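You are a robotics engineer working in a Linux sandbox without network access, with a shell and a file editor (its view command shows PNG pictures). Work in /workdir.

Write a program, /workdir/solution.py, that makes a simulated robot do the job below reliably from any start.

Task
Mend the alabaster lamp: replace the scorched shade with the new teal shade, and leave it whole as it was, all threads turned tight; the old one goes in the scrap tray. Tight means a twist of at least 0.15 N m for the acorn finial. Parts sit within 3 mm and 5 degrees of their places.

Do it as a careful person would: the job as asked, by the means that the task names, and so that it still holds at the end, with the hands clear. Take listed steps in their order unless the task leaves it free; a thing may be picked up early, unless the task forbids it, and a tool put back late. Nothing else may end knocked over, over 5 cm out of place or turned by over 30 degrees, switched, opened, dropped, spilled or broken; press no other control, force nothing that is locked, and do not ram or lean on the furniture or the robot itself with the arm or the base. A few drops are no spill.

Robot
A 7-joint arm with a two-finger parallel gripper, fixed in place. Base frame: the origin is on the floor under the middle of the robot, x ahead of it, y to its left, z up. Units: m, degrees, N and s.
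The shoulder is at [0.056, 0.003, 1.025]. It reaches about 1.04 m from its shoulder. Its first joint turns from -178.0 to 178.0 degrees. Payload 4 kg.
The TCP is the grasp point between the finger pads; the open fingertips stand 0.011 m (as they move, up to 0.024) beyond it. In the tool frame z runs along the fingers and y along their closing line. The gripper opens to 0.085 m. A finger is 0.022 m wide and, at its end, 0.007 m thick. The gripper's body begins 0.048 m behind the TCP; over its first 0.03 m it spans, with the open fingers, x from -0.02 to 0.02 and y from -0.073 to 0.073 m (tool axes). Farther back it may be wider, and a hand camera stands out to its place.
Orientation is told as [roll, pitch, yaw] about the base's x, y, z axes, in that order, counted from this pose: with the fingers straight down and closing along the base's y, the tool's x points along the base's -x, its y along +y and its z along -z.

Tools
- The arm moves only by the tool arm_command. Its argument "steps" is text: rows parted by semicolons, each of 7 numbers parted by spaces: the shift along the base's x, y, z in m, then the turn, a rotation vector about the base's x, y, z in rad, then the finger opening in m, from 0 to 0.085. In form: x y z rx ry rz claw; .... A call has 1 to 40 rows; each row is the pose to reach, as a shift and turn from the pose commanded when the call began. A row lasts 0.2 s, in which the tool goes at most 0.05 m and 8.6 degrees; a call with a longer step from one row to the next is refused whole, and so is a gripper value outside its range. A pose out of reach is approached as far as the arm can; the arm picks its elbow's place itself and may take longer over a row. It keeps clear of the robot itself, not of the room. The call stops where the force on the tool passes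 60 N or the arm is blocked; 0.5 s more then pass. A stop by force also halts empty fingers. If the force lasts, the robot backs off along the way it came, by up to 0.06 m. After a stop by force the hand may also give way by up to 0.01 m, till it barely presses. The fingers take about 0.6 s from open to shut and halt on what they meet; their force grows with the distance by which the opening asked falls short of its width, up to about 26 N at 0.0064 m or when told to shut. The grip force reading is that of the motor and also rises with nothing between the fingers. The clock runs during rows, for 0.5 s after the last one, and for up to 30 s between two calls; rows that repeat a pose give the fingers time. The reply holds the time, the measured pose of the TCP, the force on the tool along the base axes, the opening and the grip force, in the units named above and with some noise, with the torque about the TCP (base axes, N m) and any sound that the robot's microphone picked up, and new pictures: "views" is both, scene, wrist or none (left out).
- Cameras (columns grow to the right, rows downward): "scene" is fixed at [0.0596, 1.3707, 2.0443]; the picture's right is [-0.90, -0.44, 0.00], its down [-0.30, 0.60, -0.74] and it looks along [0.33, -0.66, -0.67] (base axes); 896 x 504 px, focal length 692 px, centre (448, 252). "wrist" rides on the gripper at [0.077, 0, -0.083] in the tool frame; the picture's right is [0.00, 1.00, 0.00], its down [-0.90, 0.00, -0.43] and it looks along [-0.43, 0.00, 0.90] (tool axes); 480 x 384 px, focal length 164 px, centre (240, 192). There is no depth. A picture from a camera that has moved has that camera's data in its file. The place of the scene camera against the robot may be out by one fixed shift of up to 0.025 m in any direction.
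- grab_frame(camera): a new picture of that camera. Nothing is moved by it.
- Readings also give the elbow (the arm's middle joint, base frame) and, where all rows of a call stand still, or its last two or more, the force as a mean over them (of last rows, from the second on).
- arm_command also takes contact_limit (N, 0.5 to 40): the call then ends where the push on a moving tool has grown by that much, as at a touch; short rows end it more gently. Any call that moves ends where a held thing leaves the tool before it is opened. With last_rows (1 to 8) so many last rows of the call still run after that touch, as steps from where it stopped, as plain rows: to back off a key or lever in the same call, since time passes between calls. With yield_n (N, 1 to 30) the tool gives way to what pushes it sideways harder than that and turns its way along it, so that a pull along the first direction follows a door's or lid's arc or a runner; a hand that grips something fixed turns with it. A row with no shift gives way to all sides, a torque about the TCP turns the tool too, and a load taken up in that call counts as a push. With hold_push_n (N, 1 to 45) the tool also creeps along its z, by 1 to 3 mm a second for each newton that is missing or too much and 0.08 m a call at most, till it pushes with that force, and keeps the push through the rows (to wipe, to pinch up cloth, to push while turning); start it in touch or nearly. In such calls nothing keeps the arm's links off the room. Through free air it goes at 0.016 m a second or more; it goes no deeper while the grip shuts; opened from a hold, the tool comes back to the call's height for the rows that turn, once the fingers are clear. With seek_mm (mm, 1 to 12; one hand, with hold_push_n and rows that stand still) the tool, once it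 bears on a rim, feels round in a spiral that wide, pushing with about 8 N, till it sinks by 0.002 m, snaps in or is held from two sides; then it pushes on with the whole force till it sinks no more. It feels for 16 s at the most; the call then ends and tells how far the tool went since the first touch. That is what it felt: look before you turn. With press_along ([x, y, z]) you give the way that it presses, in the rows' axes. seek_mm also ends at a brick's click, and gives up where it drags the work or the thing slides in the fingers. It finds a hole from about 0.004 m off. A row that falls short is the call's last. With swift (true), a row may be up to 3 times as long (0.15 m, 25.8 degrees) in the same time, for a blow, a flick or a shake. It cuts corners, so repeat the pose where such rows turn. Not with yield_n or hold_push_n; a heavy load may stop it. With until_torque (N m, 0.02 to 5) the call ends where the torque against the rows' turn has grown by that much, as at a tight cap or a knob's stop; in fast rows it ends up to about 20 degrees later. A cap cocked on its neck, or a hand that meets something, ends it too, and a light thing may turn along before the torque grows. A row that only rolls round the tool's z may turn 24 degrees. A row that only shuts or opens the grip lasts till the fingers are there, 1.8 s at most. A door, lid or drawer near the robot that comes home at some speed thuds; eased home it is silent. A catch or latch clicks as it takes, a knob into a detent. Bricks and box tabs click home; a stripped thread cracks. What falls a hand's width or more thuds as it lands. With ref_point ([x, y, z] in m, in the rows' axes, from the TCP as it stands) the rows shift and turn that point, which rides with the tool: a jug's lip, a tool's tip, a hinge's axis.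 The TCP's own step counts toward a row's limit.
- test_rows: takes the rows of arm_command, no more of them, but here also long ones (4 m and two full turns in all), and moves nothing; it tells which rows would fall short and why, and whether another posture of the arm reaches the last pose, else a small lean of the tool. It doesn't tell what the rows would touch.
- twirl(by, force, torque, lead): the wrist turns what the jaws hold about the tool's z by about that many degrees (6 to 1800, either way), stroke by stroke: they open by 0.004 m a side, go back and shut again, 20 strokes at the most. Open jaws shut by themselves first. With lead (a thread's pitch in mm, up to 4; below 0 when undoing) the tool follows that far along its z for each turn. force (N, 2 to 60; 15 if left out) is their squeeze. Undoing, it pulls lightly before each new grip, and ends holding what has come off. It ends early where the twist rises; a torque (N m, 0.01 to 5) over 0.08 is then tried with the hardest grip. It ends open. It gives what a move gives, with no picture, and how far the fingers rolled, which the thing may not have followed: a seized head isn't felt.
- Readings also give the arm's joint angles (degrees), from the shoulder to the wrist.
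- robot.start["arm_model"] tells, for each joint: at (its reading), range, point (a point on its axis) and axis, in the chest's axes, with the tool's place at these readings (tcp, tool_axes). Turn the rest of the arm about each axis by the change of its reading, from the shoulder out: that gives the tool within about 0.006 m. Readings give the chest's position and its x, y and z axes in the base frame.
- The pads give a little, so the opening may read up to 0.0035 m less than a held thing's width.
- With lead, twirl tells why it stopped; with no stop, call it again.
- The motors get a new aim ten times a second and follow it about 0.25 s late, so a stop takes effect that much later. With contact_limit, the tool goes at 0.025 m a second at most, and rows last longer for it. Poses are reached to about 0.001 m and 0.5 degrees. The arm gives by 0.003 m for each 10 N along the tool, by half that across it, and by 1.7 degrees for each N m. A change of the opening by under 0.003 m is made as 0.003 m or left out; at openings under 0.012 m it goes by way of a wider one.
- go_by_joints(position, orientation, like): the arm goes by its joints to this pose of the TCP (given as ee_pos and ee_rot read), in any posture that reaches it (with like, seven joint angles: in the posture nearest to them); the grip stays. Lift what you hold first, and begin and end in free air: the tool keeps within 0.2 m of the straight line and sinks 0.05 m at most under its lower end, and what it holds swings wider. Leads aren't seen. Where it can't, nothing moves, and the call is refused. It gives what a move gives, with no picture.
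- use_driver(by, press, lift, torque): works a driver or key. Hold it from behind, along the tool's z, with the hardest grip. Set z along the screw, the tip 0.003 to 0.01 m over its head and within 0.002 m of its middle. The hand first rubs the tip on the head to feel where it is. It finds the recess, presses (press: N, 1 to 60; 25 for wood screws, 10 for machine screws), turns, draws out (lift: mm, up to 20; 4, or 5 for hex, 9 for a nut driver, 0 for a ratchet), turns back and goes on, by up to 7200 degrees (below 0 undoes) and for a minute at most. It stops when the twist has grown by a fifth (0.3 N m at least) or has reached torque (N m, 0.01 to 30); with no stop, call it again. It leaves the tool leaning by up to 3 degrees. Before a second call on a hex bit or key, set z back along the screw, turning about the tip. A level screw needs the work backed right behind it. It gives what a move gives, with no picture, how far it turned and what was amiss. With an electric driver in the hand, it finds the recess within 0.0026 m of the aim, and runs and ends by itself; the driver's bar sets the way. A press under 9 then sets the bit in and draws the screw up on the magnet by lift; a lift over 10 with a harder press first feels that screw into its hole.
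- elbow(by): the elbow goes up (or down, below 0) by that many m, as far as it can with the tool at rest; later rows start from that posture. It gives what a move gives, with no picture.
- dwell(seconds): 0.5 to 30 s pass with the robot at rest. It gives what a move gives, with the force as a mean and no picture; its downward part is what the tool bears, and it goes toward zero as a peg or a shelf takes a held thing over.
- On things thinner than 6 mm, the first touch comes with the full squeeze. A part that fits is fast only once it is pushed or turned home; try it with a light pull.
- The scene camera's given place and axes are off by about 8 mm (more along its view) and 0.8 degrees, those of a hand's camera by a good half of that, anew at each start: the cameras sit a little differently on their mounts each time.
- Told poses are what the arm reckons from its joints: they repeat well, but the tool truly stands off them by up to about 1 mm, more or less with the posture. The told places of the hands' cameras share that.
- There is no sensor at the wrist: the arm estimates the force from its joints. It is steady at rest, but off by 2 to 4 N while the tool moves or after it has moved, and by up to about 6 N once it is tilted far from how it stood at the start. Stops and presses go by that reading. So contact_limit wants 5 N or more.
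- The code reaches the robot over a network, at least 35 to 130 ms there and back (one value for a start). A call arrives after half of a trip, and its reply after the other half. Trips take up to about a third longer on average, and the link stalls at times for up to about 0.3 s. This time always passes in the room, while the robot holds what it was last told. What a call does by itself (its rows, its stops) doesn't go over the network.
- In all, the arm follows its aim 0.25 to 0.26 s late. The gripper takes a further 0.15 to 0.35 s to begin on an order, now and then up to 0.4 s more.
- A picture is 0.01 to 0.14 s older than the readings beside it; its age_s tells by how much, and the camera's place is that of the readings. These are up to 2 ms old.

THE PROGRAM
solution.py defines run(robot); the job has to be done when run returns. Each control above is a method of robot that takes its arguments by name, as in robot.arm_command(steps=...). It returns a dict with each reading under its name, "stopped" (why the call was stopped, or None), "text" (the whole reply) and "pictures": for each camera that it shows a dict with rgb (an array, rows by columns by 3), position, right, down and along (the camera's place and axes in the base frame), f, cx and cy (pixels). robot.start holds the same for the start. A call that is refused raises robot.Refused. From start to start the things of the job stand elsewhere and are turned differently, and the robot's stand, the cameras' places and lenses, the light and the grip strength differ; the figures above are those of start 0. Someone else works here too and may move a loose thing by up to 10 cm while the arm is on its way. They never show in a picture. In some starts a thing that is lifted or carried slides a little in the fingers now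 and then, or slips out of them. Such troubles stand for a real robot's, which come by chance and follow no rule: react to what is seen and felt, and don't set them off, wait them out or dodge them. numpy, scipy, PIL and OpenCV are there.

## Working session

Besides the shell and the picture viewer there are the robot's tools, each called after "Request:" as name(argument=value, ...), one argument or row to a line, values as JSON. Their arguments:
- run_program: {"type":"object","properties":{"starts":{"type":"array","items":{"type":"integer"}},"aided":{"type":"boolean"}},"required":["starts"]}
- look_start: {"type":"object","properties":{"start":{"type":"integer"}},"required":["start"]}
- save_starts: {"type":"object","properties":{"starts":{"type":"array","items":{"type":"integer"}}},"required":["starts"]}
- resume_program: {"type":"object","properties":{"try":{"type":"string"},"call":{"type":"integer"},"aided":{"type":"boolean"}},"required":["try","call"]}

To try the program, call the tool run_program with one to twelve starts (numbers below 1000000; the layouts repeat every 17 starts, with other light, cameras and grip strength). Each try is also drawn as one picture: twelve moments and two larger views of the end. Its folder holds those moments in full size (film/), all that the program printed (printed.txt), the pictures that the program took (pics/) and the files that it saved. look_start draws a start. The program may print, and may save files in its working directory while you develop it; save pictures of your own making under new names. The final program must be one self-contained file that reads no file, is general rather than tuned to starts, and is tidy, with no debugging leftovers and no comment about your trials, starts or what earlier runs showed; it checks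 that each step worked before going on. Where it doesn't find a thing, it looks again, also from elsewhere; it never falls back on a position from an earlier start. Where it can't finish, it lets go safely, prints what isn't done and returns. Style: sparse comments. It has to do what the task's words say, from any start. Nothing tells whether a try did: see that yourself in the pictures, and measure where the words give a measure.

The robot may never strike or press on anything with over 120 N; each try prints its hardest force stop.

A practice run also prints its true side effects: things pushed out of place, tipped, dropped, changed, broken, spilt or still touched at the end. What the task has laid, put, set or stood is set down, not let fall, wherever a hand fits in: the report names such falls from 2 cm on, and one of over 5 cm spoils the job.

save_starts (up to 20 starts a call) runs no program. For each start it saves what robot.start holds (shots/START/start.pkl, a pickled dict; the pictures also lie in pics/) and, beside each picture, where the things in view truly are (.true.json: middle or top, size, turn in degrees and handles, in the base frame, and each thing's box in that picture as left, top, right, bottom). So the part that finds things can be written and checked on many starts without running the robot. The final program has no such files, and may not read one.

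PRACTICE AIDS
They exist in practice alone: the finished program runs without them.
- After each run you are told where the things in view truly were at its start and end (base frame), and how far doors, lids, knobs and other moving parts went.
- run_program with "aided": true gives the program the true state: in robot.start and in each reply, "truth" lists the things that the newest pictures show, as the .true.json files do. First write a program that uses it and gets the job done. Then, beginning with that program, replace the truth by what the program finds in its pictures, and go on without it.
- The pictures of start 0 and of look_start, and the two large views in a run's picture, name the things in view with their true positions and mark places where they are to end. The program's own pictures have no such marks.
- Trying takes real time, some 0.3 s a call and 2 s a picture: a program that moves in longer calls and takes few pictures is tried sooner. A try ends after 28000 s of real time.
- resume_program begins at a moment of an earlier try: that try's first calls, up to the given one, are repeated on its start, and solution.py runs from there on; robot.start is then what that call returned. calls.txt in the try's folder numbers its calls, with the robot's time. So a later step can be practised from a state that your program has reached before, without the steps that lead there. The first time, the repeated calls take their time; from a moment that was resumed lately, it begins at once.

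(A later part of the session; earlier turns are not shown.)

```bash
cd /workdir; cat dev/motion.py; echo ------; cat dev/aided.py
```

```text
import numpy as np
import cv2
from scipy.optimize import least_squares
from scipy.spatial.transform import Rotation

UP = np.array([0.0, 0.0, 1.0])
FLIP = np.diag([-1.0, 1.0, -1.0])
STRETCH = 0.992
OPEN = 0.085


class Trouble(Exception):
    """The job can't go on."""


def at(xy, z):
    return np.array([xy[0], xy[1], z])


def wrap(angle, period=360.0):
    return (angle + period / 2) % period - period / 2


def heading(degrees):
    return np.array([np.cos(np.radians(degrees)), np.sin(np.radians(degrees))])


def tip_length(opening):
    """How far the fingertips stand beyond the TCP."""
    return np.interp(opening, [0.0, 0.025, 0.045, 0.065, 0.085], [0.024, 0.0238, 0.022, 0.018, 0.011])


class Arm:
    """Absolute moves. A pose is a TCP position, a yaw, and a lean away from the shoulder."""

    def __init__(self, robot):
        self.robot = robot
        self.claw = OPEN
        model = robot.start["arm_model"]
        joints = np.array(model["point"])
        self.shoulder = at(joints[0], joints[1][2]) + robot.start["chest position"]
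        self.span = np.linalg.norm(joints[3] - joints[1]) + np.linalg.norm(joints[5] - joints[3])
        self.hand = np.linalg.norm(model["tcp"] - joints[5])
        self.adopt(robot.start)

    @property
    def position(self):
        return np.array(self.state["ee_pos"], float)

    @property
    def turn(self):
        return Rotation.from_euler("xyz", self.state["ee_rot"], degrees=True)

    @property
    def width(self):
        return self.state["grip_width"]

    def azimuth(self, p):
        return np.degrees(np.arctan2(p[1] - self.shoulder[1], p[0] - self.shoulder[0]))

    def radius(self, p):
        return np.linalg.norm(np.asarray(p)[:2] - self.shoulder[:2])

    def easy_yaw(self, p):
        """The yaw at which the last joint is in the middle of its range."""
        return self.azimuth(p) - 180.0

    def attitude(self, p, yaw, lean=0.0):
        side = at(heading(self.azimuth(p) - 90), 0.0)
        return Rotation.from_rotvec(side * np.radians(lean)) * Rotation.from_euler("z", yaw, degrees=True)

    def lean_needed(self, p, stretch=STRETCH):
        leans = np.arange(0.0, 60.0, 0.25)
        out = self.radius(p) - self.hand * np.sin(np.radians(leans))
        up = p[2] + self.hand * np.cos(np.radians(leans)) - self.shoulder[2]
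        fits = np.hypot(out, up) <= stretch * self.span
        return leans[np.argmax(fits)] if fits.any() else leans[-1]

    def adopt(self, reply):
        self.state = reply
        self.aim, self.aim_turn = self.position, self.turn
        w = self.turn.as_quat()
        easy = self.easy_yaw(self.aim)
        self.yaw = easy + wrap(np.degrees(2 * np.arctan2(w[2], w[3])) - easy)
        self.lean = 0.0
        return reply

    def send(self, poses, **options):
        """Runs (position, yaw, lean) rows; tells whether all of them ran."""
        for first in range(0, len(poses), 40):
            batch = poses[first:first + 40]
            turns = [self.attitude(*pose) for pose in batch]
            rows = [[*(pose[0] - self.aim), *(turn * self.aim_turn.inv()).as_rotvec(), self.claw]
                    for pose, turn in zip(batch, turns)]
            steps = "; ".join(" ".join(f"{v:.5f}" for v in row) for row in rows)
            begin = self.aim
            self.state = self.robot.arm_command(steps=steps, **options)
            last = len(batch) - 1
            if self.state["stopped"]:
                last = int(np.argmin([np.linalg.norm(pose[0] - self.position) + 0.1 * (turn * self.turn.inv()).magnitude()
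                                      for pose, turn in zip(batch, turns)]))
            self.aim, self.yaw, self.lean = batch[last]
            self.aim_turn = turns[last]
            if self.state["stopped"]:
                way = batch[last][0] - (batch[last - 1][0] if last else begin)
                self.aim = self.aim + way * (way @ (self.position - self.aim)) / max(way @ way, 1e-12)
            if np.linalg.norm(self.position - self.aim) > 0.003:
                self.aim = self.position
            if (self.turn * self.aim_turn.inv()).magnitude() > np.radians(2):
                self.aim_turn = self.turn
            if self.state["stopped"]:
                return False
        return True

    def line(self, begin, end, step, pivot):
        (p0, yaw0, lean0), (p1, yaw1, lean1) = begin, end
        count = int(max(1, np.ceil(np.linalg.norm(p1 - p0) / step), np.ceil(abs(yaw1 - yaw0) / 7)))
        while True:
            poses = [begin]
            for s in np.arange(1, count + 1) / count:
                p = p0 + s * (p1 - p0)
                poses.append((p, yaw0 + s * (yaw1 - yaw0), max(lean0 + s * (lean1 - lean0), self.lean_needed(p))))
            turns = [self.attitude(*pose) for pose in poses]
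            if max((b * a.inv()).magnitude() for a, b in zip(turns, turns[1:])) < np.radians(7.5) or count > 80:
                return poses[1:]
            count += 1

    def move(self, *targets, yaw=None, lean=0.0, claw=None, step=0.03, pivot=0.0, **options):
        """Straight lines through the targets, leaning outward where the reach asks for it."""
        self.claw = self.claw if claw is None else claw
        targets = [np.array(t, float) for t in targets]
        easy = self.easy_yaw(targets[-1])
        yaw = self.yaw if yaw is None else easy + wrap(yaw - easy)
        lengths = np.cumsum([np.linalg.norm((b - a)[:2]) + 1e-6 for a, b in zip([self.aim] + targets, targets)])
        poses = [(self.aim, self.yaw, self.lean)]
        for target, done in zip(targets, lengths / lengths[-1]):
            end = (target, self.yaw + done * (yaw - self.yaw), max(done * lean, self.lean_needed(target)))
            poses += self.line(poses[-1], end, step, pivot)
        arrived = self.send(poses[1:], **options)
        if arrived and not options and len(poses) > 3:
            self.aim = self.aim + 0.3 * (self.position - self.aim)
        return arrived

    def feel_down(self, z, force=5.0, step=0.002):
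        """Sinks to z at most; tells whether something was met on the way."""
        return not self.move(at(self.aim, z), lean=self.lean, step=step, contact_limit=force)

    def jaws(self, opening):
        self.claw = opening
        self.state = self.robot.arm_command(steps=f"0 0 0 0 0 0 {opening:.4f}; " * 2 + f"0 0 0 0 0 0 {opening:.4f}")
        return self.width

    def unfold(self, p):
        """Goes to p in the plain posture: elbow up, last joint centred."""
        azimuth = self.azimuth(p)
        self.adopt(self.robot.go_by_joints(position=[float(v) for v in p], orientation=[0.0, 0.0, float(wrap(azimuth - 180))],
                                           like=[float(azimuth), 15.0, 0.0, 70.0, 0.0, 95.0, 0.0]))

    def raise_elbow(self):
        if abs(self.state["joint angles"][2]) > 20:
            self.state = self.robot.elbow(by=0.3)

    def twirl(self, **options):
        yaw = self.yaw
        self.adopt(self.robot.twirl(**options))
        joints = self.state["joint angles"]
        easy = self.easy_yaw(self.aim) + joints[6] + 0.6 * (joints[2] * -1) * 0.8
        self.yaw = easy + wrap(self.yaw - easy)
        return self.state["stopped"] or ""
------

import pickle
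LOG=[]
def run(robot):
    a=Arm(robot)
    def show(tag):
        l=a.state; print(tag,l['time'],l['ee_pos'],l['ee_rot'],l['force'],'w',l['grip_width'],'j',[round(v) for v in l['joint angles']],(l['stopped'] or '')[:60],[ (k,v) for k,v in l.items() if 'sound' in k or 'hear' in k])
    def pic(tag,cam='wrist'):
        r=robot.grab_frame(camera=cam); LOG.append((tag,{k:v for k,v in a.state.items() if k!='pictures'},r)); pickle.dump(LOG,open('log.pkl','wb')); return r
    known={}
    def T(r,name):
        for x in r['truth']:
            if 'centre' in x or x['name'] not in known: known[x['name']]=x
        x=[v for k,v in known.items() if name in k][0]
        return x
    def tr(r,*names):
        print('    ','; '.join(f"{n} {T(r,n).get('centre')} y{T(r,n)['yaw']} t{T(r,n).get('tilt')}" for n in names))
    L=np.array(T(robot.start,'finial')['centre'][:2]); tray=np.array(T(robot.start,'tray').get('top',L+[-0.02,-0.32])[:2])
    a.move(at(a.aim,1.22),yaw=None) if 0 else a.adopt(robot.arm_command(steps='; '.join(f'0 0 {(1.22-a.aim[2])*i/4:.4f} 0 0 0 0.085' for i in range(1,5))))
    a.unfold([0.45,0.08,1.22]); show('unfold'); a.move([0.5,0.08,1.22],yaw=-180,lean=10); pic('survey'); pic('survey','scene')
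    E=a.easy_yaw(L)
    for dy,z,off in ((0,1.06,0),(90,1.03,0),(90,1.005,0),(-90,1.005,0),(0,1.005,0)):
        a.move(at(L,z),yaw=E+dy,claw=0.06 if z<1.02 else 0.085); show('cal'); pic('cal')
    a.raise_elbow(); show('elbow')
    a.move(at(L,0.965),claw=0.045,step=0.01); a.feel_down(0.945,step=0.001); show('touch'); pic('touch')
    a.move(at(L,0.9785),step=0.005)
    for i in range(4):
        s=a.twirl(by=-900,lead=-1); show('twirl')
        if s: break
    a.claw=0.0; tr(pic('finial_off'),'finial','base')
    a.move(at(a.aim,1.0),step=0.01); show('up')
    toward=(a.shoulder[:2]-L)/a.radius(L)
    def travel(xy,z,yaw=None,high=1.02,**k):
        ok=a.move(at(a.aim,max(high,a.aim[2])),at(xy,high),at(xy,z),yaw=a.easy_yaw(xy)+60 if yaw is None else yaw,**k)
        if not ok: show('travel stop')
        a.raise_elbow()
    spots={'finial':L+[-0.02,-0.16],'rosette':L+[-0.135,0.09],'disc':L+[-0.115,-0.13]}
    foot={'finial':0.952,'rosette':0.942,'disc':0.93,'scorched':0.826,'teal':0.826}
    grip={'finial':0.0255,'rosette':0.025,'disc':0.0275,'scorched':0.1215,'teal':0.1215}
    opening={'finial':0.04,'rosette':0.046,'disc':0.038,'scorched':0.036,'teal':0.036}
    def yaw_at(xy): return np.degrees(np.arctan2(*(L-xy)[::-1]))
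    def park(n):
        xy=spots[n]; y=a.easy_yaw(xy)+np.clip(wrap(yaw_at(xy)-a.easy_yaw(xy)),-110,110)
        travel(xy,0.74+grip[n]+0.012,yaw=y); tr(pic(n+'_held'),n); a.feel_down(0.74+grip[n]-0.008); show('park'); a.jaws(opening[n]); a.move(at(a.aim,0.81)); tr(pic(n+'_parked'),n)
    park('finial')
    for n in ('rosette','disc','scorched'):
        travel(L,1.005,claw=opening[n],yaw=-90 if n=='scorched' else None); r=pic(n+'_on'); L=np.array(T(r,'bulb' if any('bulb' in x['name'] for x in r['truth']) else 'disc' if n!='scorched' else n)['centre'][:2])
        a.move(at(L,foot[n]+grip[n]+0.008),step=0.01); a.feel_down(foot[n]+grip[n]-(0.012 if n=='scorched' else 0),step=0.001); show('at '+n); pic(n+'_at')
        if n=='scorched': a.move(at(L,max(a.aim[2]+0.0005,foot[n]+grip[n]-0.003)))
        a.jaws(0); show('grip'); pic(n+'_held'); a.move(at(L,0.995),step=0.006); show('lift'); tr(pic(n+'_lifted'),n)
        if n!='scorched': park(n)
    a.move(at(L+0.02*toward,1.11),step=0.015); show('high'); tr(pic('scorched_high'),'scorched')
    travel(tray,0.885,high=1.11); tr(pic('scorched_tray'),'scorched'); a.feel_down(0.85); show('tray'); a.jaws(0.036); a.move(at(a.aim,0.92)); tr(pic('scorched_set'),'scorched')
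    for dy in (60,-20):
        travel(L,1.005,yaw=E+dy,claw=0.06); pic('stud')
    pic('stud','scene')
    N=np.array(T(r,'teal')['centre'][:2])
    for k in range(4):
        lean=a.lean_needed(at(N,0.89),0.985)
        t=T(pic('teal_far'),'teal'); N=np.array(t['centre'][:2]); e=a.easy_yaw(N)
        y=e if lean else e+wrap(t['yaw']-e,120)
        travel(N,0.885,yaw=y,lean=lean,claw=0.036); show('teal'); t=T(pic('teal_pre'),'teal'); print(t)
        if np.linalg.norm(t['centre'][:2]-N)>0.003: continue
        a.feel_down(0.85,step=0.001); show('teal at'); pic('teal_at'); a.move(a.aim+[0,0,0.0005],lean=lean); a.jaws(0); show('grip'); z=a.aim[2]
        a.move(at(a.aim,z+0.02),lean=lean,step=0.005); tr(pic('teal_held'),'teal')
        if not lean: break
        N=a.shoulder[:2]+(N-a.shoulder[:2])*0.68/a.radius(N); a.move(at(N,z+0.02),lean=lean,step=0.015); a.feel_down(z-0.005); show('set'); a.jaws(0.036); a.move(at(N,0.92),lean=lean)
    def mount(n):
        a.feel_down(foot[n]+grip[n]-0.006); show('mount '+n); tr(pic(n+'_mounted'),n,'base')
    a.move(at(a.aim,1.11),at(L+0.02*toward,1.11),step=0.025); pic('teal_high'); a.move(at(L,0.998),step=0.01); tr(pic('teal_hover'),'teal','base'); mount('teal'); a.jaws(0.036); a.move(at(L,1.005)); tr(pic('teal_on'),'teal')
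    for n in ('disc','rosette','finial'):
        for k in range(3):
            xy=spots[n]; y=a.easy_yaw(xy)+np.clip(wrap(yaw_at(xy)-a.easy_yaw(xy)),-110,110)
            travel(xy,0.81,yaw=y,claw=opening[n]); pic(n+'_table'); a.move(at(xy,0.785)); t=T(pic(n+'_table'),n); spots[n]=np.array(t['centre'][:2])
            if np.linalg.norm(spots[n]-xy)<0.004: break
            print('moved',n,xy,spots[n])
        a.move(at(spots[n],0.74+grip[n]),step=0.005); a.jaws(0); show('grip '+n); pic(n+'_held')
        travel(L,1.0); tr(pic(n+'_hover'),n,'base'); mount(n)
        if n!='finial': a.jaws(opening[n]); a.move(at(L,1.005)); tr(pic(n+'_on'),n)
    for i in range(3):
        s=a.twirl(by=900,lead=1,torque=0.22); show('twirl'); print(a.state.get('fingers rolled'))
        if s: break
    tr(pic('tight'),'finial','rosette','disc','teal','base'); a.move(at(L,1.03)); pic('end')
```

```bash
cd /workdir; for s in 10 15 2 6; do echo "=== $s"; head -c 4500 runs/012_start$s/printed.txt | cut -c1-260; done
```

```text
=== 10
unfold 9.4 [0.4497, 0.0797, 1.2197] [-0.3, 0.0, -168.6] [0.4, 0.8, 0.4] w 0.0852 j [10, 14, -2, 59, 0, 108, 0]  []
cal 12.9 [0.5701, 0.1496, 1.0605] [0.3, 0.0, -163.5] [0.7, 1.2, 1.2] w 0.0852 j [14, 31, -4, 62, 2, 87, -1]  []
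cal 16.2 [0.5701, 0.1504, 1.0297] [0.4, 0.0, -73.3] [0.9, 1.5, 1.7] w 0.0852 j [4, 33, -22, 66, 12, 82, 82]  []
cal 17.6 [0.5695, 0.1501, 1.0053] [0.4, 0.0, -73.5] [0.4, 0.9, 0.3] w 0.0605 j [4, 34, -22, 70, 12, 78, 81]  []
cal 23.4 [0.5695, 0.1505, 1.0055] [0.2, -0.3, 106.5] [0.7, 0.7, 0.7] w 0.0605 j [27, 33, 19, 70, -10, 79, -82]  []
cal 26.8 [0.5696, 0.1501, 1.0046] [0.4, -0.1, -163.3] [-0.3, -0.6, 0.4] w 0.0605 j [15, 32, -2, 70, 1, 78, -1]  []
elbow 26.8 [0.5696, 0.1501, 1.0046] [0.4, -0.1, -163.3] [-0.3, -0.6, 0.4] w 0.0605 j [15, 32, -2, 70, 1, 78, -1]  []
touch 31.9 [0.5707, 0.1503, 0.9545] [0.3, -0.1, -163.4] [0.7, 1.0, 1.5] w 0.0452 j [15, 34, -2, 76, 2, 70, -1] stopped in row 16: the force on the tool changed by as much  []
twirl 110.1 [0.5691, 0.1501, 0.9811] [0.2, -0.4, 16.0] [0.2, 1.1, 0.3] w 0.0408 j [-7, 40, -45, 72, 28, 78, 159]  []
twirl 179.6 [0.5695, 0.15, 0.9833] [0.6, 0.0, 25.6] [0.2, 1.2, 1.0] w 0.0404 j [-8, 41, -48, 72, 29, 80, 168]  []
twirl 230.8 [0.5695, 0.15, 0.9902] [0.3, 0.0, 25.7] [0.4, 2.3, 0.6] w 0.026 j [-8, 41, -48, 71, 29, 81, 168] it has come off its thread and is still held []
     finial [0.57, 0.15, 0.978] y-72.0 t0; base [0.57, 0.15, 0.85] y-90.0 t0
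up 231.6 [0.5692, 0.1496, 1.0003] [0.3, 0.0, 25.7] [-0.1, 0.8, -0.1] w 0.026 j [-8, 40, -48, 70, 29, 82, 169]  []
     finial [0.55, -0.011, 0.765] y-10.0 t0
park 246.1 [0.5498, -0.0106, 0.7672] [0.1, 0.1, 83.2] [0.4, 0.4, 1.3] w 0.0256 j [9, 45, 16, 98, -18, 40, -81] stopped in row 9: the force on the tool changed by as much a []
     finial [0.55, -0.011, 0.755] y-10.0 t0
at rosette 259.7 [0.57, 0.1503, 0.9675] [0.1, -0.1, -103.7] [1.3, 1.9, 2.8] w 0.0456 j [6, 35, -18, 74, 11, 72, 52]  []
grip 261.4 [0.57, 0.1503, 0.9676] [0.1, -0.1, -103.7] [1.3, 1.8, 2.8] w 0.0335 j [6, 35, -18, 74, 11, 72, 52]  []
lift 263.1 [0.5705, 0.1507, 0.9957] [0.1, -0.1, -103.7] [0.6, 0.9, 0.9] w 0.0331 j [7, 34, -18, 71, 10, 77, 52]  []
     rosette [0.571, 0.15, 0.975] y-94.0 t0
     rosette [0.435, 0.24, 0.756] y-28.0 t0
park 272.1 [0.4348, 0.2399, 0.7656] [-0.2, 0.0, -37.3] [-0.5, 1.0, 2.4] w 0.0331 j [32, 41, 0, 106, 0, 32, 110] stopped in row 8: the force on the tool changed by as much a []
     rosette [0.435, 0.24, 0.745] y-28.0 t0
at disc 282.6 [0.57, 0.1497, 0.9572] [0.1, 0.0, -103.4] [0.5, 1.3, 1.9] w 0.038 j [24, 34, 14, 76, -8, 70, 67]  []
grip 284.6 [0.5701, 0.1496, 0.9576] [0.1, 0.1, -103.5] [0.8, 1.2, 2.3] w 0.0216 j [24, 34, 14, 76, -8, 70, 67]  []
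lift 286.6 [0.5704, 0.1496, 0.9955] [0.1, 0.1, -103.5] [-0.2, 2.1, -0.1] w 0.0216 j [25, 33, 16, 72, -9, 77, 67]  []
     disc [0.571, 0.15, 0.974] y-90.0 t0
     disc [0.455, 0.019, 0.758] y87.0 t0
park 298.9 [0.4546, 0.0201, 0.7677] [0.0, 0.2, 73.2] [0.9, 1.8, 2.0] w 0.0216 j [18, 38, 21, 117, -26, 29, -84] stopped in row 9: the force on the tool changed by as much a []
     disc [0.455, 0.019, 0.746] y86.0 t0
at scorched 315.0 [0.5701, 0.1502, 0.945] [0.2, 0.2, -90.0] [1.2, 1.2, 2.4] w 0.0356 j [11, 35, -9, 77, 5, 68, 70] stopped in row 16: the force on the tool changed by as much  []
grip 317.5 [0.5702, 0.1508, 0.9467] [0.2, 0.2, -90.0] [1.7, 2.0, 3.6] w 0.0204 j [11, 35, -9, 77, 5, 68, 70]  []
lift 320.0 [0.5698, 0.1498, 0.9946] [0.1, 0.2, -90.0] [-0.8, 1.1, 1.1] w 0.0204 j [11, 33, -9, 71, 5, 76, 70]  []
     scorched [0.569, 0.15, 0.926] y-90.0 t1
high 322.1 [0.5522, 0.1452, 1.1027] [0.2, 0.2, -90.0] [0.3, 1.0, 1.0] w 0.0 j [11, 28, -10, 59, 5, 93, 71] stopped in row 8: the held thing left the tool; the commande [('heard', 'thud')]
     scorched [0.559, 0.153, 0.855] y-84.0 t34
     scorched [0.55, 0.158, 0.796] y-71.0 t3
tray 331.1 [0.5495, -0.1697, 0.85] [0.2, 0.1, -139.0] [0.0, 0.2, 2.1] w 0.0 j [-17, 39, 4, 88, -3, 52, 63]  []
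     scorched [0.55, 0.158, 0.796] y-71.0 t3
teal 346.5 [0.5026, 0.4426, 0.8846] [0.3, 0.0, -85.2] [1.1, 0.8, 1.5] w 0.036 j [40, 52, -12, 57, 10, 72, 44]  []
{'name': 'new teal shade', 'centre': [0.503, 0.443, 0.792], 'size': [0.168, 0.169, 0.104], 'yaw': 155.0, 'tilt': 0, 'foot_top_z': [0.74, 0.844], 'handles': [[0.502, 0.444, 0.839]]}
teal at 353.3 [0.5032, 0.4427, 0.8591] [0.2, 0.0, -85.1] [-0.3, 0.1, 2.4] w 0.036 j [40, 53, -12, 59, 10, 69, 44] stopped in row 30: the force on the tool changed by as much  []
grip 355.8 [0.5037, 0
=== 15
unfold 9.6 [0.45, 0.0797, 1.2197] [0.0, -0.1, -168.1] [-0.3, -0.1, -0.4] w 0.0851 j [12, 14, 2, 59, 0, 108, 1]  []
cal 13.7 [0.72, 0.0501, 1.0611] [-0.2, 3.8, -176.0] [-3.0, -0.5, 0.0] w 0.0851 j [5, 55, 4, 16, -4, 106, 0]  []
cal 16.9 [0.7204, 0.0507, 1.0296] [0.7, 0.0, -85.6] [0.0, -0.8, 0.3] w 0.0851 j [4, 59, -3, 14, 3, 107, 90]  []
cal 18.4 [0.7196, 0.0498, 1.005] [0.0, -0.1, -85.8] [0.1, 0.1, -1.4] w 0.0605 j [4, 57, -3, 22, 3, 101, 89]  []
cal 24.3 [0.72, 0.0504, 1.0056] [-0.1, 0.2, 94.1] [-3.4, 0.1, -1.2] w 0.0605 j [7, 57, 16, 22, -13, 102, -87]  []
cal 27.6 [0.7201, 0.0501, 1.0049] [0.2, 0.1, -175.8] [-1.4, 0.6, -0.4] w 0.0605 j [5, 57, 5, 22, -4, 101, 1]  []
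elbow 27.6 [0.7201, 0.0501, 1.0049] [0.2, 0.1, -175.8] [-1.4, 0.6, -0.4] w 0.0605 j [5, 57, 5, 22, -4, 101, 1]  []
touch 33.0 [0.7195, 0.0499, 0.9548] [0.2, 0.1, -175.9] [-2.3, 0.9, 0.3] w 0.0453 j [6, 55, 5, 34, -4, 90, 1] stopped in row 16: the force on the tool changed by as much  []
twirl 111.2 [0.7197, 0.0497, 0.9815] [-0.1, -0.1, -16.0] [-3.1, -2.2, -0.9] w 0.0389 j [0, 57, -19, 28, 16, 96, 155]  []
twirl 181.3 [0.7196, 0.0491, 0.9846] [0.7, 0.1, -15.9] [-3.3, -0.4, -0.3] w 0.0384 j [0, 57, -20, 28, 16, 97, 155]  []
twirl 248.4 [0.7197, 0.0489, 0.9913] [0.1, 0.4, -16.0] [-2.0, 0.7, -2.6] w 0.026 j [1, 58, -18, 24, 15, 99, 156] it has come off its thread and is still held []
     finial [0.72, 0.049, 0.977] y74.0 t1; base [0.72, 0.05, 0.85] y-90.0 t0
up 249.4 [0.7198, 0.0486, 1.0008] [0.0, -0.1, -16.0] [-1.9, -1.5, -0.3] w 0.026 j [1, 58, -18, 23, 15, 100, 156]  []
     finial [0.7, -0.109, 0.764] y173.0 t0
park 264.1 [0.6999, -0.1103, 0.7691] [0.0, -0.1, 83.1] [-2.2, 0.9, 0.2] w 0.026 j [-5, 62, 12, 56, -12, 63, -81] stopped in row 8: the force on the tool changed by as much a []
     finial [0.7, -0.11, 0.755] y173.0 t0
at rosette 277.9 [0.7202, 0.05, 0.9671] [0.1, -0.2, -115.6] [-0.8, 0.1, -0.7] w 0.0465 j [3, 56, -6, 31, 5, 93, 59]  []
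grip 279.9 [0.7203, 0.0499, 0.9672] [0.1, -0.2, -115.6] [-0.8, 0.0, -0.6] w 0.034 j [3, 56, -6, 31, 5, 93, 59]  []
lift 281.6 [0.7201, 0.05, 0.994] [0.1, -0.2, -115.5] [-0.6, -1.4, -2.7] w 0.034 j [3, 57, -5, 25, 5, 99, 59]  []
     rosette [0.72, 0.05, 0.974] y-90.0 t0
     rosette [0.585, 0.14, 0.757] y-29.0 t0
park 288.7 [0.5853, 0.14, 0.7652] [0.0, 0.0, -55.1] [-2.3, 0.9, -0.9] w 0.034 j [6, 51, -16, 85, 17, 46, 97] stopped in row 9: the force on the tool changed by as much a []
     rosette [0.586, 0.14, 0.745] y-29.0 t0
at disc 299.6 [0.72, 0.0501, 0.9575] [0.1, 0.0, -115.6] [-2.1, 0.0, -1.5] w 0.038 j [2, 56, -7, 34, 6, 91, 58]  []
grip 301.4 [0.7201, 0.0501, 0.9578] [0.2, 0.0, -115.6] [-2.0, -0.2, -1.2] w 0.0221 j [2, 56, -7, 34, 6, 91, 58]  []
lift 303.5 [0.7201, 0.0499, 0.9943] [0.1, 0.0, -115.6] [-2.6, 0.7, -0.7] w 0.0221 j [3, 57, -7, 25, 6, 98, 59]  []
     disc [0.72, 0.05, 0.973] y-90.0 t0
     disc [0.606, -0.079, 0.758] y88.0 t0
park 315.2 [0.6051, -0.0796, 0.7676] [0.1, 0.2, 61.9] [-1.7, -0.4, 0.8] w 0.0221 j [0, 51, 14, 84, -14, 48, -99] stopped in row 8: the force on the tool changed by as much a []
     disc [0.606, -0.079, 0.746] y88.0 t0
at scorched 331.8 [0.7203, 0.0498, 0.9458] [-0.1, 0.0, -90.1] [-2.8, -0.4, -1.7] w 0.0347 j [-1, 57, -21, 34, 18, 90, 80] stopped in row 15: the force on the tool changed by as much  []
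grip 334.5 [0.7203, 0.0502, 0.947] [0.0, 0.0, -90.1] [-2.3, -1.8, 0.7] w 0.0205 j [-1, 57, -21, 34, 17, 90, 80]  []
lift 337.0 [0.72, 0.05, 0.9941] [-0.1, 0.0, -90.1] [-1.3, -2.0, -1.4] w 0.0205 j [0, 58, -20, 24, 17, 99, 81]  []
     scorched [0.72, 0.051, 0.925] y-90.0 t0
high 339.4 [0.7003, 0.0487, 1.109] [5.0, 0.5, -89.8] [-1.6, -0.1, -2.1] w 0.0205 j [2, 52, -20, 14, 17, 110, 83]  []
     scorched [0.706, 0.05, 1.04] y-90.0 t5
travel stop 341.5 [0.7, -0.1173, 1.109] [9.6, 3.1, -117.1] [-2.9, -0.4, -1.6] w 0.0 j [-15, 46, -17, 29, 13, 97, 69] stopped in row 7: the held thing left the tool; the commande [('heard', 'thud')]
     scorched [0.723, -0.074, 0.807] y-117.0 t11
tray 366.9 [0.7002, -0.1173, 0.8841] [9.7, 3.0, -117.0] [-1.7, -1.7, 0.7] w 0.0 j [-18, 48, -16, 66, 15, 58, 64] stopped in row 37: the force on the tool changed by as much  []
     scorched [0.72, -0.074, 0.807] y-119.0 t11
teal 382.2 [0.634, 0.3873, 0.8847] [-0.2, 0.3, -85.5] [-0.1, -1.9, -1.6] w 0.0361 j [31, 65, -13, 28, 12, 88, 57]  []
{'name': 'new teal shade', 'centre': [0.634, 0.387, 0.792], 'size': [0.168, 0.169, 0.104], 'yaw': -87.0, 'tilt': 0, 'foot_top_z': [0.74, 0.844], 'handles': [[0.634, 0
=== 2
unfold 9.9 [0.4496, 0.0799, 1.2198] [0.3, -0.1, -168.3] [-0.7, 0.2, 0.8] w 0.0853 j [14, 14, 3, 59, 0, 108, 1]  []
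cal 13.8 [0.6697, 0.1504, 1.0605] [-0.5, 0.2, -166.2] [-1.3, -1.0, 0.8] w 0.0853 j [13, 50, 0, 27, 0, 103, 0]  []
cal 17.1 [0.6702, 0.15, 1.0299] [-0.2, 0.0, -76.2] [1.2, -0.2, 1.3] w 0.0853 j [10, 50, -14, 34, 11, 98, 86]  []
cal 18.5 [0.6703, 0.1504, 1.0049] [-0.3, 0.0, -76.3] [1.3, -0.1, 0.4] w 0.0603 j [9, 49, -14, 39, 10, 93, 86]  []
cal 24.4 [0.6699, 0.1508, 1.0053] [-0.4, 0.0, 103.8] [-1.0, -0.4, 0.9] w 0.0603 j [20, 48, 18, 41, -14, 92, -84]  []
cal 27.8 [0.6705, 0.1492, 1.0055] [-0.1, 0.0, -166.5] [-0.6, 0.0, 0.5] w 0.0603 j [14, 48, 2, 40, -1, 92, 0]  []
elbow 27.8 [0.6705, 0.1492, 1.0055] [-0.1, 0.0, -166.5] [-0.6, 0.0, 0.5] w 0.0603 j [14, 48, 2, 40, -1, 92, 0]  []
touch 33.4 [0.6704, 0.1501, 0.9546] [-0.1, 0.0, -166.1] [-0.8, -0.8, -0.3] w 0.0452 j [14, 49, 1, 48, -1, 83, 1] stopped in row 16: the force on the tool changed by as much  []
twirl 111.3 [0.6699, 0.1497, 0.9807] [0.2, -0.1, 3.5] [-0.7, -0.2, -0.3] w 0.0409 j [3, 51, -31, 44, 24, 89, 159]  []
twirl 180.2 [0.6698, 0.1497, 0.9834] [-0.1, 0.1, 3.2] [-1.5, -1.1, -0.2] w 0.0403 j [4, 51, -31, 43, 24, 90, 159]  []
twirl 250.7 [0.6701, 0.15, 0.9846] [0.0, -0.3, 3.0] [0.1, -0.9, -0.2] w 0.0403 j [4, 51, -31, 44, 24, 90, 158]  []
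twirl 269.7 [0.6694, 0.1487, 0.989] [0.2, -0.4, 3.0] [-0.2, 0.3, -1.4] w 0.0261 j [3, 51, -31, 43, 24, 90, 159] it has come off its thread and is still held []
     finial [0.67, 0.149, 0.977] y-94.0 t1; base [0.67, 0.15, 0.85] y-90.0 t0
up 270.9 [0.6697, 0.1487, 1.0008] [-0.1, 0.0, 3.0] [-0.3, -0.1, -1.1] w 0.0261 j [4, 51, -31, 40, 24, 93, 159]  []
     finial [0.65, -0.009, 0.767] y-14.0 t0
park 284.8 [0.6505, -0.0098, 0.7667] [-0.2, 0.1, 83.1] [-1.9, -0.1, -1.0] w 0.0261 j [9, 55, 19, 74, -19, 54, -83] stopped in row 9: the force on the tool changed by as much a []
     finial [0.651, -0.009, 0.755] y-14.0 t0
at rosette 298.3 [0.6694, 0.1501, 0.9672] [0.1, -0.1, -106.4] [-0.4, -0.3, 0.5] w 0.0461 j [10, 49, -11, 46, 9, 85, 56]  []
grip 300.0 [0.6695, 0.1501, 0.967] [0.1, -0.1, -106.4] [-0.4, -0.3, 0.7] w 0.0336 j [10, 49, -11, 46, 9, 85, 56]  []
lift 301.8 [0.6699, 0.1502, 0.9951] [0.2, -0.1, -106.3] [0.0, 0.5, -1.2] w 0.0336 j [10, 49, -11, 42, 8, 90, 56]  []
     rosette [0.67, 0.15, 0.975] y-90.0 t0
     rosette [0.535, 0.239, 0.757] y-27.0 t1
park 309.8 [0.5351, 0.2398, 0.765] [0.0, 0.1, -43.3] [-1.5, -0.5, 0.9] w 0.0336 j [18, 50, -15, 87, 16, 45, 98] stopped in row 8: the force on the tool changed by as much a []
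     rosette [0.536, 0.24, 0.745] y-27.0 t0
at disc 320.3 [0.6696, 0.1501, 0.9574] [0.1, 0.2, -106.2] [0.7, -0.5, -0.3] w 0.0377 j [12, 49, -6, 48, 4, 83, 58]  []
grip 322.1 [0.6695, 0.1501, 0.9575] [0.1, 0.2, -106.2] [0.5, -0.5, -0.2] w 0.0215 j [12, 49, -6, 48, 4, 83, 58]  []
lift 324.2 [0.6699, 0.15, 0.9951] [0.1, 0.2, -106.2] [-0.2, -0.8, -1.6] w 0.0215 j [12, 48, -6, 42, 4, 90, 58]  []
     disc [0.67, 0.15, 0.974] y-90.0 t0
     disc [0.556, 0.021, 0.758] y89.0 t0
park 335.9 [0.5554, 0.02, 0.7672] [0.1, 0.3, 72.5] [0.1, -0.5, 0.3] w 0.0215 j [16, 46, 22, 96, -24, 42, -90] stopped in row 9: the force on the tool changed by as much a []
     disc [0.556, 0.021, 0.746] y89.0 t0
at scorched 352.3 [0.6703, 0.15, 0.9456] [0.0, 0.0, -90.0] [-1.3, -0.9, 0.8] w 0.0351 j [9, 50, -14, 49, 10, 82, 71] stopped in row 16: the force on the tool changed by as much  []
grip 355.1 [0.6707, 0.1502, 0.9471] [0.2, 0.0, -90.0] [-0.8, -0.1, 2.0] w 0.0203 j [9, 50, -14, 49, 10, 82, 71]  []
lift 357.6 [0.6702, 0.1504, 0.9946] [0.0, -0.1, -90.0] [-0.6, -0.1, -1.0] w 0.0203 j [9, 49, -14, 41, 10, 90, 72]  []
     scorched [0.67, 0.151, 0.926] y-89.0 t1
high 359.9 [0.6505, 0.1447, 1.1095] [0.0, -0.1, -90.0] [0.2, -0.2, -1.8] w 0.0203 j [12, 49, -13, 19, 10, 112, 74]  []
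     scorched [0.65, 0.145, 1.04] y-89.0 t1
     scorched [0.65, -0.169, 0.816] y-135.0 t1
tray 368.1 [0.6499, -0.17, 0.8654] [0.3, 0.2, -136.0] [-0.4, -0.1, 0.3] w 0.0203 j [-19, 50, -7, 62, 6, 67, 57] stopped in row 13: the force on the tool changed by as much  []
     scorched [0.651, -0.17, 0.796] y-135.0 t0
teal 382.7 [0.7357, 0.466, 0.8861] [0.2, 21.9, -145.3] [-0.9, 0.3, -0.6] w 0.036 j [34, 68, -4, 23, 4, 67, -1]  []
{'name': 'new teal shade', 'centre': [0.735, 0.466, 0.792], 'size': [0.168, 0.169, 0.104], 'yaw': 157.0, 'tilt': 0, 'foot_top_z': [0.74, 0.844], 'handles': [[0.734, 0.467, 0.839]]}
teal at 390.6 [0.7351, 0.4659, 0.8494] [0.2, 21.8
=== 6
unfold 8.8 [0.4499, 0.0804, 1.2197] [0.3, 0.2, -168.5] [-1.7, 0.4, 0.1] w 0.0851 j [10, 14, -3, 59, 1, 108, -1]  []
cal 12.1 [0.57, 0.05, 1.0609] [-0.1, 0.0, -174.4] [-2.3, 0.5, 0.4] w 0.0851 j [6, 28, 1, 66, -1, 86, 1]  []
cal 15.4 [0.5702, 0.049, 1.0294] [-0.3, -0.1, -84.0] [-1.8, 0.2, 0.9] w 0.0851 j [-5, 30, -18, 70, 9, 81, 83]  []
cal 16.8 [0.5699, 0.0498, 1.0052] [-0.3, 0.0, -84.2] [-2.0, 0.0, -0.2] w 0.0605 j [-5, 31, -18, 74, 10, 77, 83]  []
cal 22.7 [0.5701, 0.0506, 1.0048] [-0.2, -0.2, 95.7] [-2.8, -0.2, 0.3] w 0.0605 j [18, 30, 22, 75, -11, 76, -81]  []
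cal 26.0 [0.5701, 0.0494, 1.0049] [-0.2, -0.2, -174.3] [-1.4, 0.0, -0.4] w 0.0605 j [6, 30, 1, 74, -1, 76, 1]  []
elbow 26.0 [0.5701, 0.0494, 1.0049] [-0.2, -0.2, -174.3] [-1.4, 0.0, -0.4] w 0.0605 j [6, 30, 1, 74, -1, 76, 1]  []
touch 31.1 [0.5698, 0.0495, 0.9547] [-0.2, -0.3, -174.4] [-1.6, 0.4, 2.4] w 0.0451 j [6, 32, 1, 80, -1, 68, 1] stopped in row 15: the force on the tool changed by as much  []
twirl 108.4 [0.5699, 0.0501, 0.9814] [-0.3, 0.5, 5.7] [-1.4, 0.2, 0.1] w 0.0385 j [-20, 39, -48, 76, 28, 78, 158]  []
twirl 178.3 [0.5702, 0.0504, 0.9832] [-0.4, 0.1, 25.7] [-2.1, -0.3, 0.3] w 0.0385 j [-22, 40, -54, 76, 33, 79, 175]  []
twirl 229.1 [0.5701, 0.0496, 0.9902] [-0.2, -0.2, 25.6] [-3.1, -0.3, -2.0] w 0.0255 j [-24, 42, -58, 75, 35, 81, 173] it has come off its thread and is still held []
     finial [0.57, 0.049, 0.978] y-65.0 t0; base [0.57, 0.05, 0.85] y-90.0 t0
up 230.1 [0.5702, 0.05, 0.9998] [0.1, 0.0, 25.5] [-1.4, -0.7, 0.3] w 0.0255 j [-24, 41, -58, 74, 34, 83, 174]  []
     finial [0.549, -0.11, 0.766] y-7.0 t0
park 244.4 [0.5498, -0.1097, 0.7666] [0.1, -0.2, 83.2] [-1.0, 1.3, 1.2] w 0.0255 j [-8, 46, 7, 95, -9, 40, -77] stopped in row 8: the force on the tool changed by as much a []
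     finial [0.55, -0.11, 0.755] y-7.0 t0
at rosette 259.1 [0.57, 0.0503, 0.967] [0.1, 0.0, -114.3] [-2.2, -0.6, 1.8] w 0.0464 j [-4, 32, -17, 79, 10, 70, 53]  []
grip 260.8 [0.5699, 0.0503, 0.9671] [0.1, 0.0, -114.3] [-2.3, -0.7, 1.9] w 0.0341 j [-4, 32, -17, 79, 10, 70, 53]  []
lift 262.5 [0.5696, 0.0502, 0.9955] [0.1, 0.0, -114.3] [-2.9, -1.1, -2.5] w 0.0341 j [-4, 31, -17, 76, 9, 75, 53]  []
     rosette [0.57, 0.05, 0.975] y-90.0 t0
     rosette [0.435, 0.14, 0.757] y-25.0 t0
park 270.6 [0.4353, 0.1397, 0.7652] [0.0, 0.1, -49.4] [-2.8, 1.0, 1.1] w 0.0341 j [10, 40, -15, 115, 20, 28, 91] stopped in row 8: the force on the tool changed by as much a []
     rosette [0.435, 0.14, 0.745] y-25.0 t0
at disc 281.5 [0.57, 0.0502, 0.9573] [-0.1, -0.1, -114.2] [-3.1, 2.4, 0.6] w 0.0376 j [0, 32, -9, 80, 5, 69, 56]  []
grip 283.2 [0.57, 0.0503, 0.9575] [-0.1, -0.1, -114.2] [-3.1, 2.5, 0.8] w 0.022 j [0, 32, -9, 80, 5, 69, 56]  []
lift 285.3 [0.5702, 0.05, 0.9946] [-0.1, -0.1, -114.2] [-2.3, -1.1, -0.9] w 0.022 j [0, 30, -9, 76, 5, 74, 56]  []
     disc [0.57, 0.05, 0.973] y-90.0 t0
     disc [0.455, -0.08, 0.758] y83.0 t0
park 297.2 [0.4547, -0.0795, 0.7674] [0.0, -0.3, 58.9] [-3.6, 0.6, 0.9] w 0.022 j [-4, 38, 12, 115, -16, 28, -94] stopped in row 8: the force on the tool changed by as much a []
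     disc [0.455, -0.08, 0.746] y83.0 t0
at scorched 314.8 [0.5703, 0.0503, 0.9456] [0.1, -0.2, -89.8] [-1.5, -0.2, 2.4] w 0.0348 j [0, 33, -10, 81, 6, 67, 80] stopped in row 14: the force on the tool changed by as much  []
grip 317.7 [0.5703, 0.0504, 0.9469] [0.1, -0.1, -89.8] [-0.9, 0.4, 1.9] w 0.0205 j [0, 33, -10, 81, 6, 67, 80]  []
lift 320.2 [0.5701, 0.0503, 0.9945] [0.2, -0.1, -89.8] [-2.0, 1.5, -1.4] w 0.0205 j [0, 30, -10, 76, 6, 74, 80]  []
     scorched [0.57, 0.051, 0.925] y-90.0 t0
high 322.5 [0.5497, 0.0479, 1.1094] [0.1, -0.2, -89.7] [-2.6, 0.1, -1.7] w 0.0205 j [0, 26, -11, 62, 5, 92, 81]  []
     scorched [0.55, 0.048, 1.04] y-90.0 t0
     scorched [0.551, -0.27, 0.816] y-149.0 t0
tray 330.5 [0.5498, -0.2705, 0.865] [-0.1, 0.0, -148.9] [-0.8, 0.4, 0.6] w 0.0205 j [-26, 43, 5, 77, -4, 60, 63] stopped in row 13: the force on the tool changed by as much  []
     scorched [0.551, -0.27, 0.796] y-149.0 t0
teal 345.0 [0.4762, 0.3456, 0.8854] [0.0, -0.1, -162.1] [-3.3, 1.2, -0.1] w 0.0356 j [40, 40, 0, 80, 0, 61, -22]  []
{'name': 'new teal shade', 'centre': [0.476, 0.346, 0.792], 'size': [0.168, 0.169, 0.104], 'yaw': -162.0, 'tilt': 0, 'foot_top_z': [0.74, 0.844], 'handles': [[0.475, 0.346, 0.839]]}
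teal at 351.2 [0.4759, 0.346, 0.8595] [0.0, -0.1, -162.0] [-3.6, -0.3, 1.5] w 0.0356 j [40, 41, 0, 82, 0, 57, -22] stopped in row 28: the force on the tool changed by a
```

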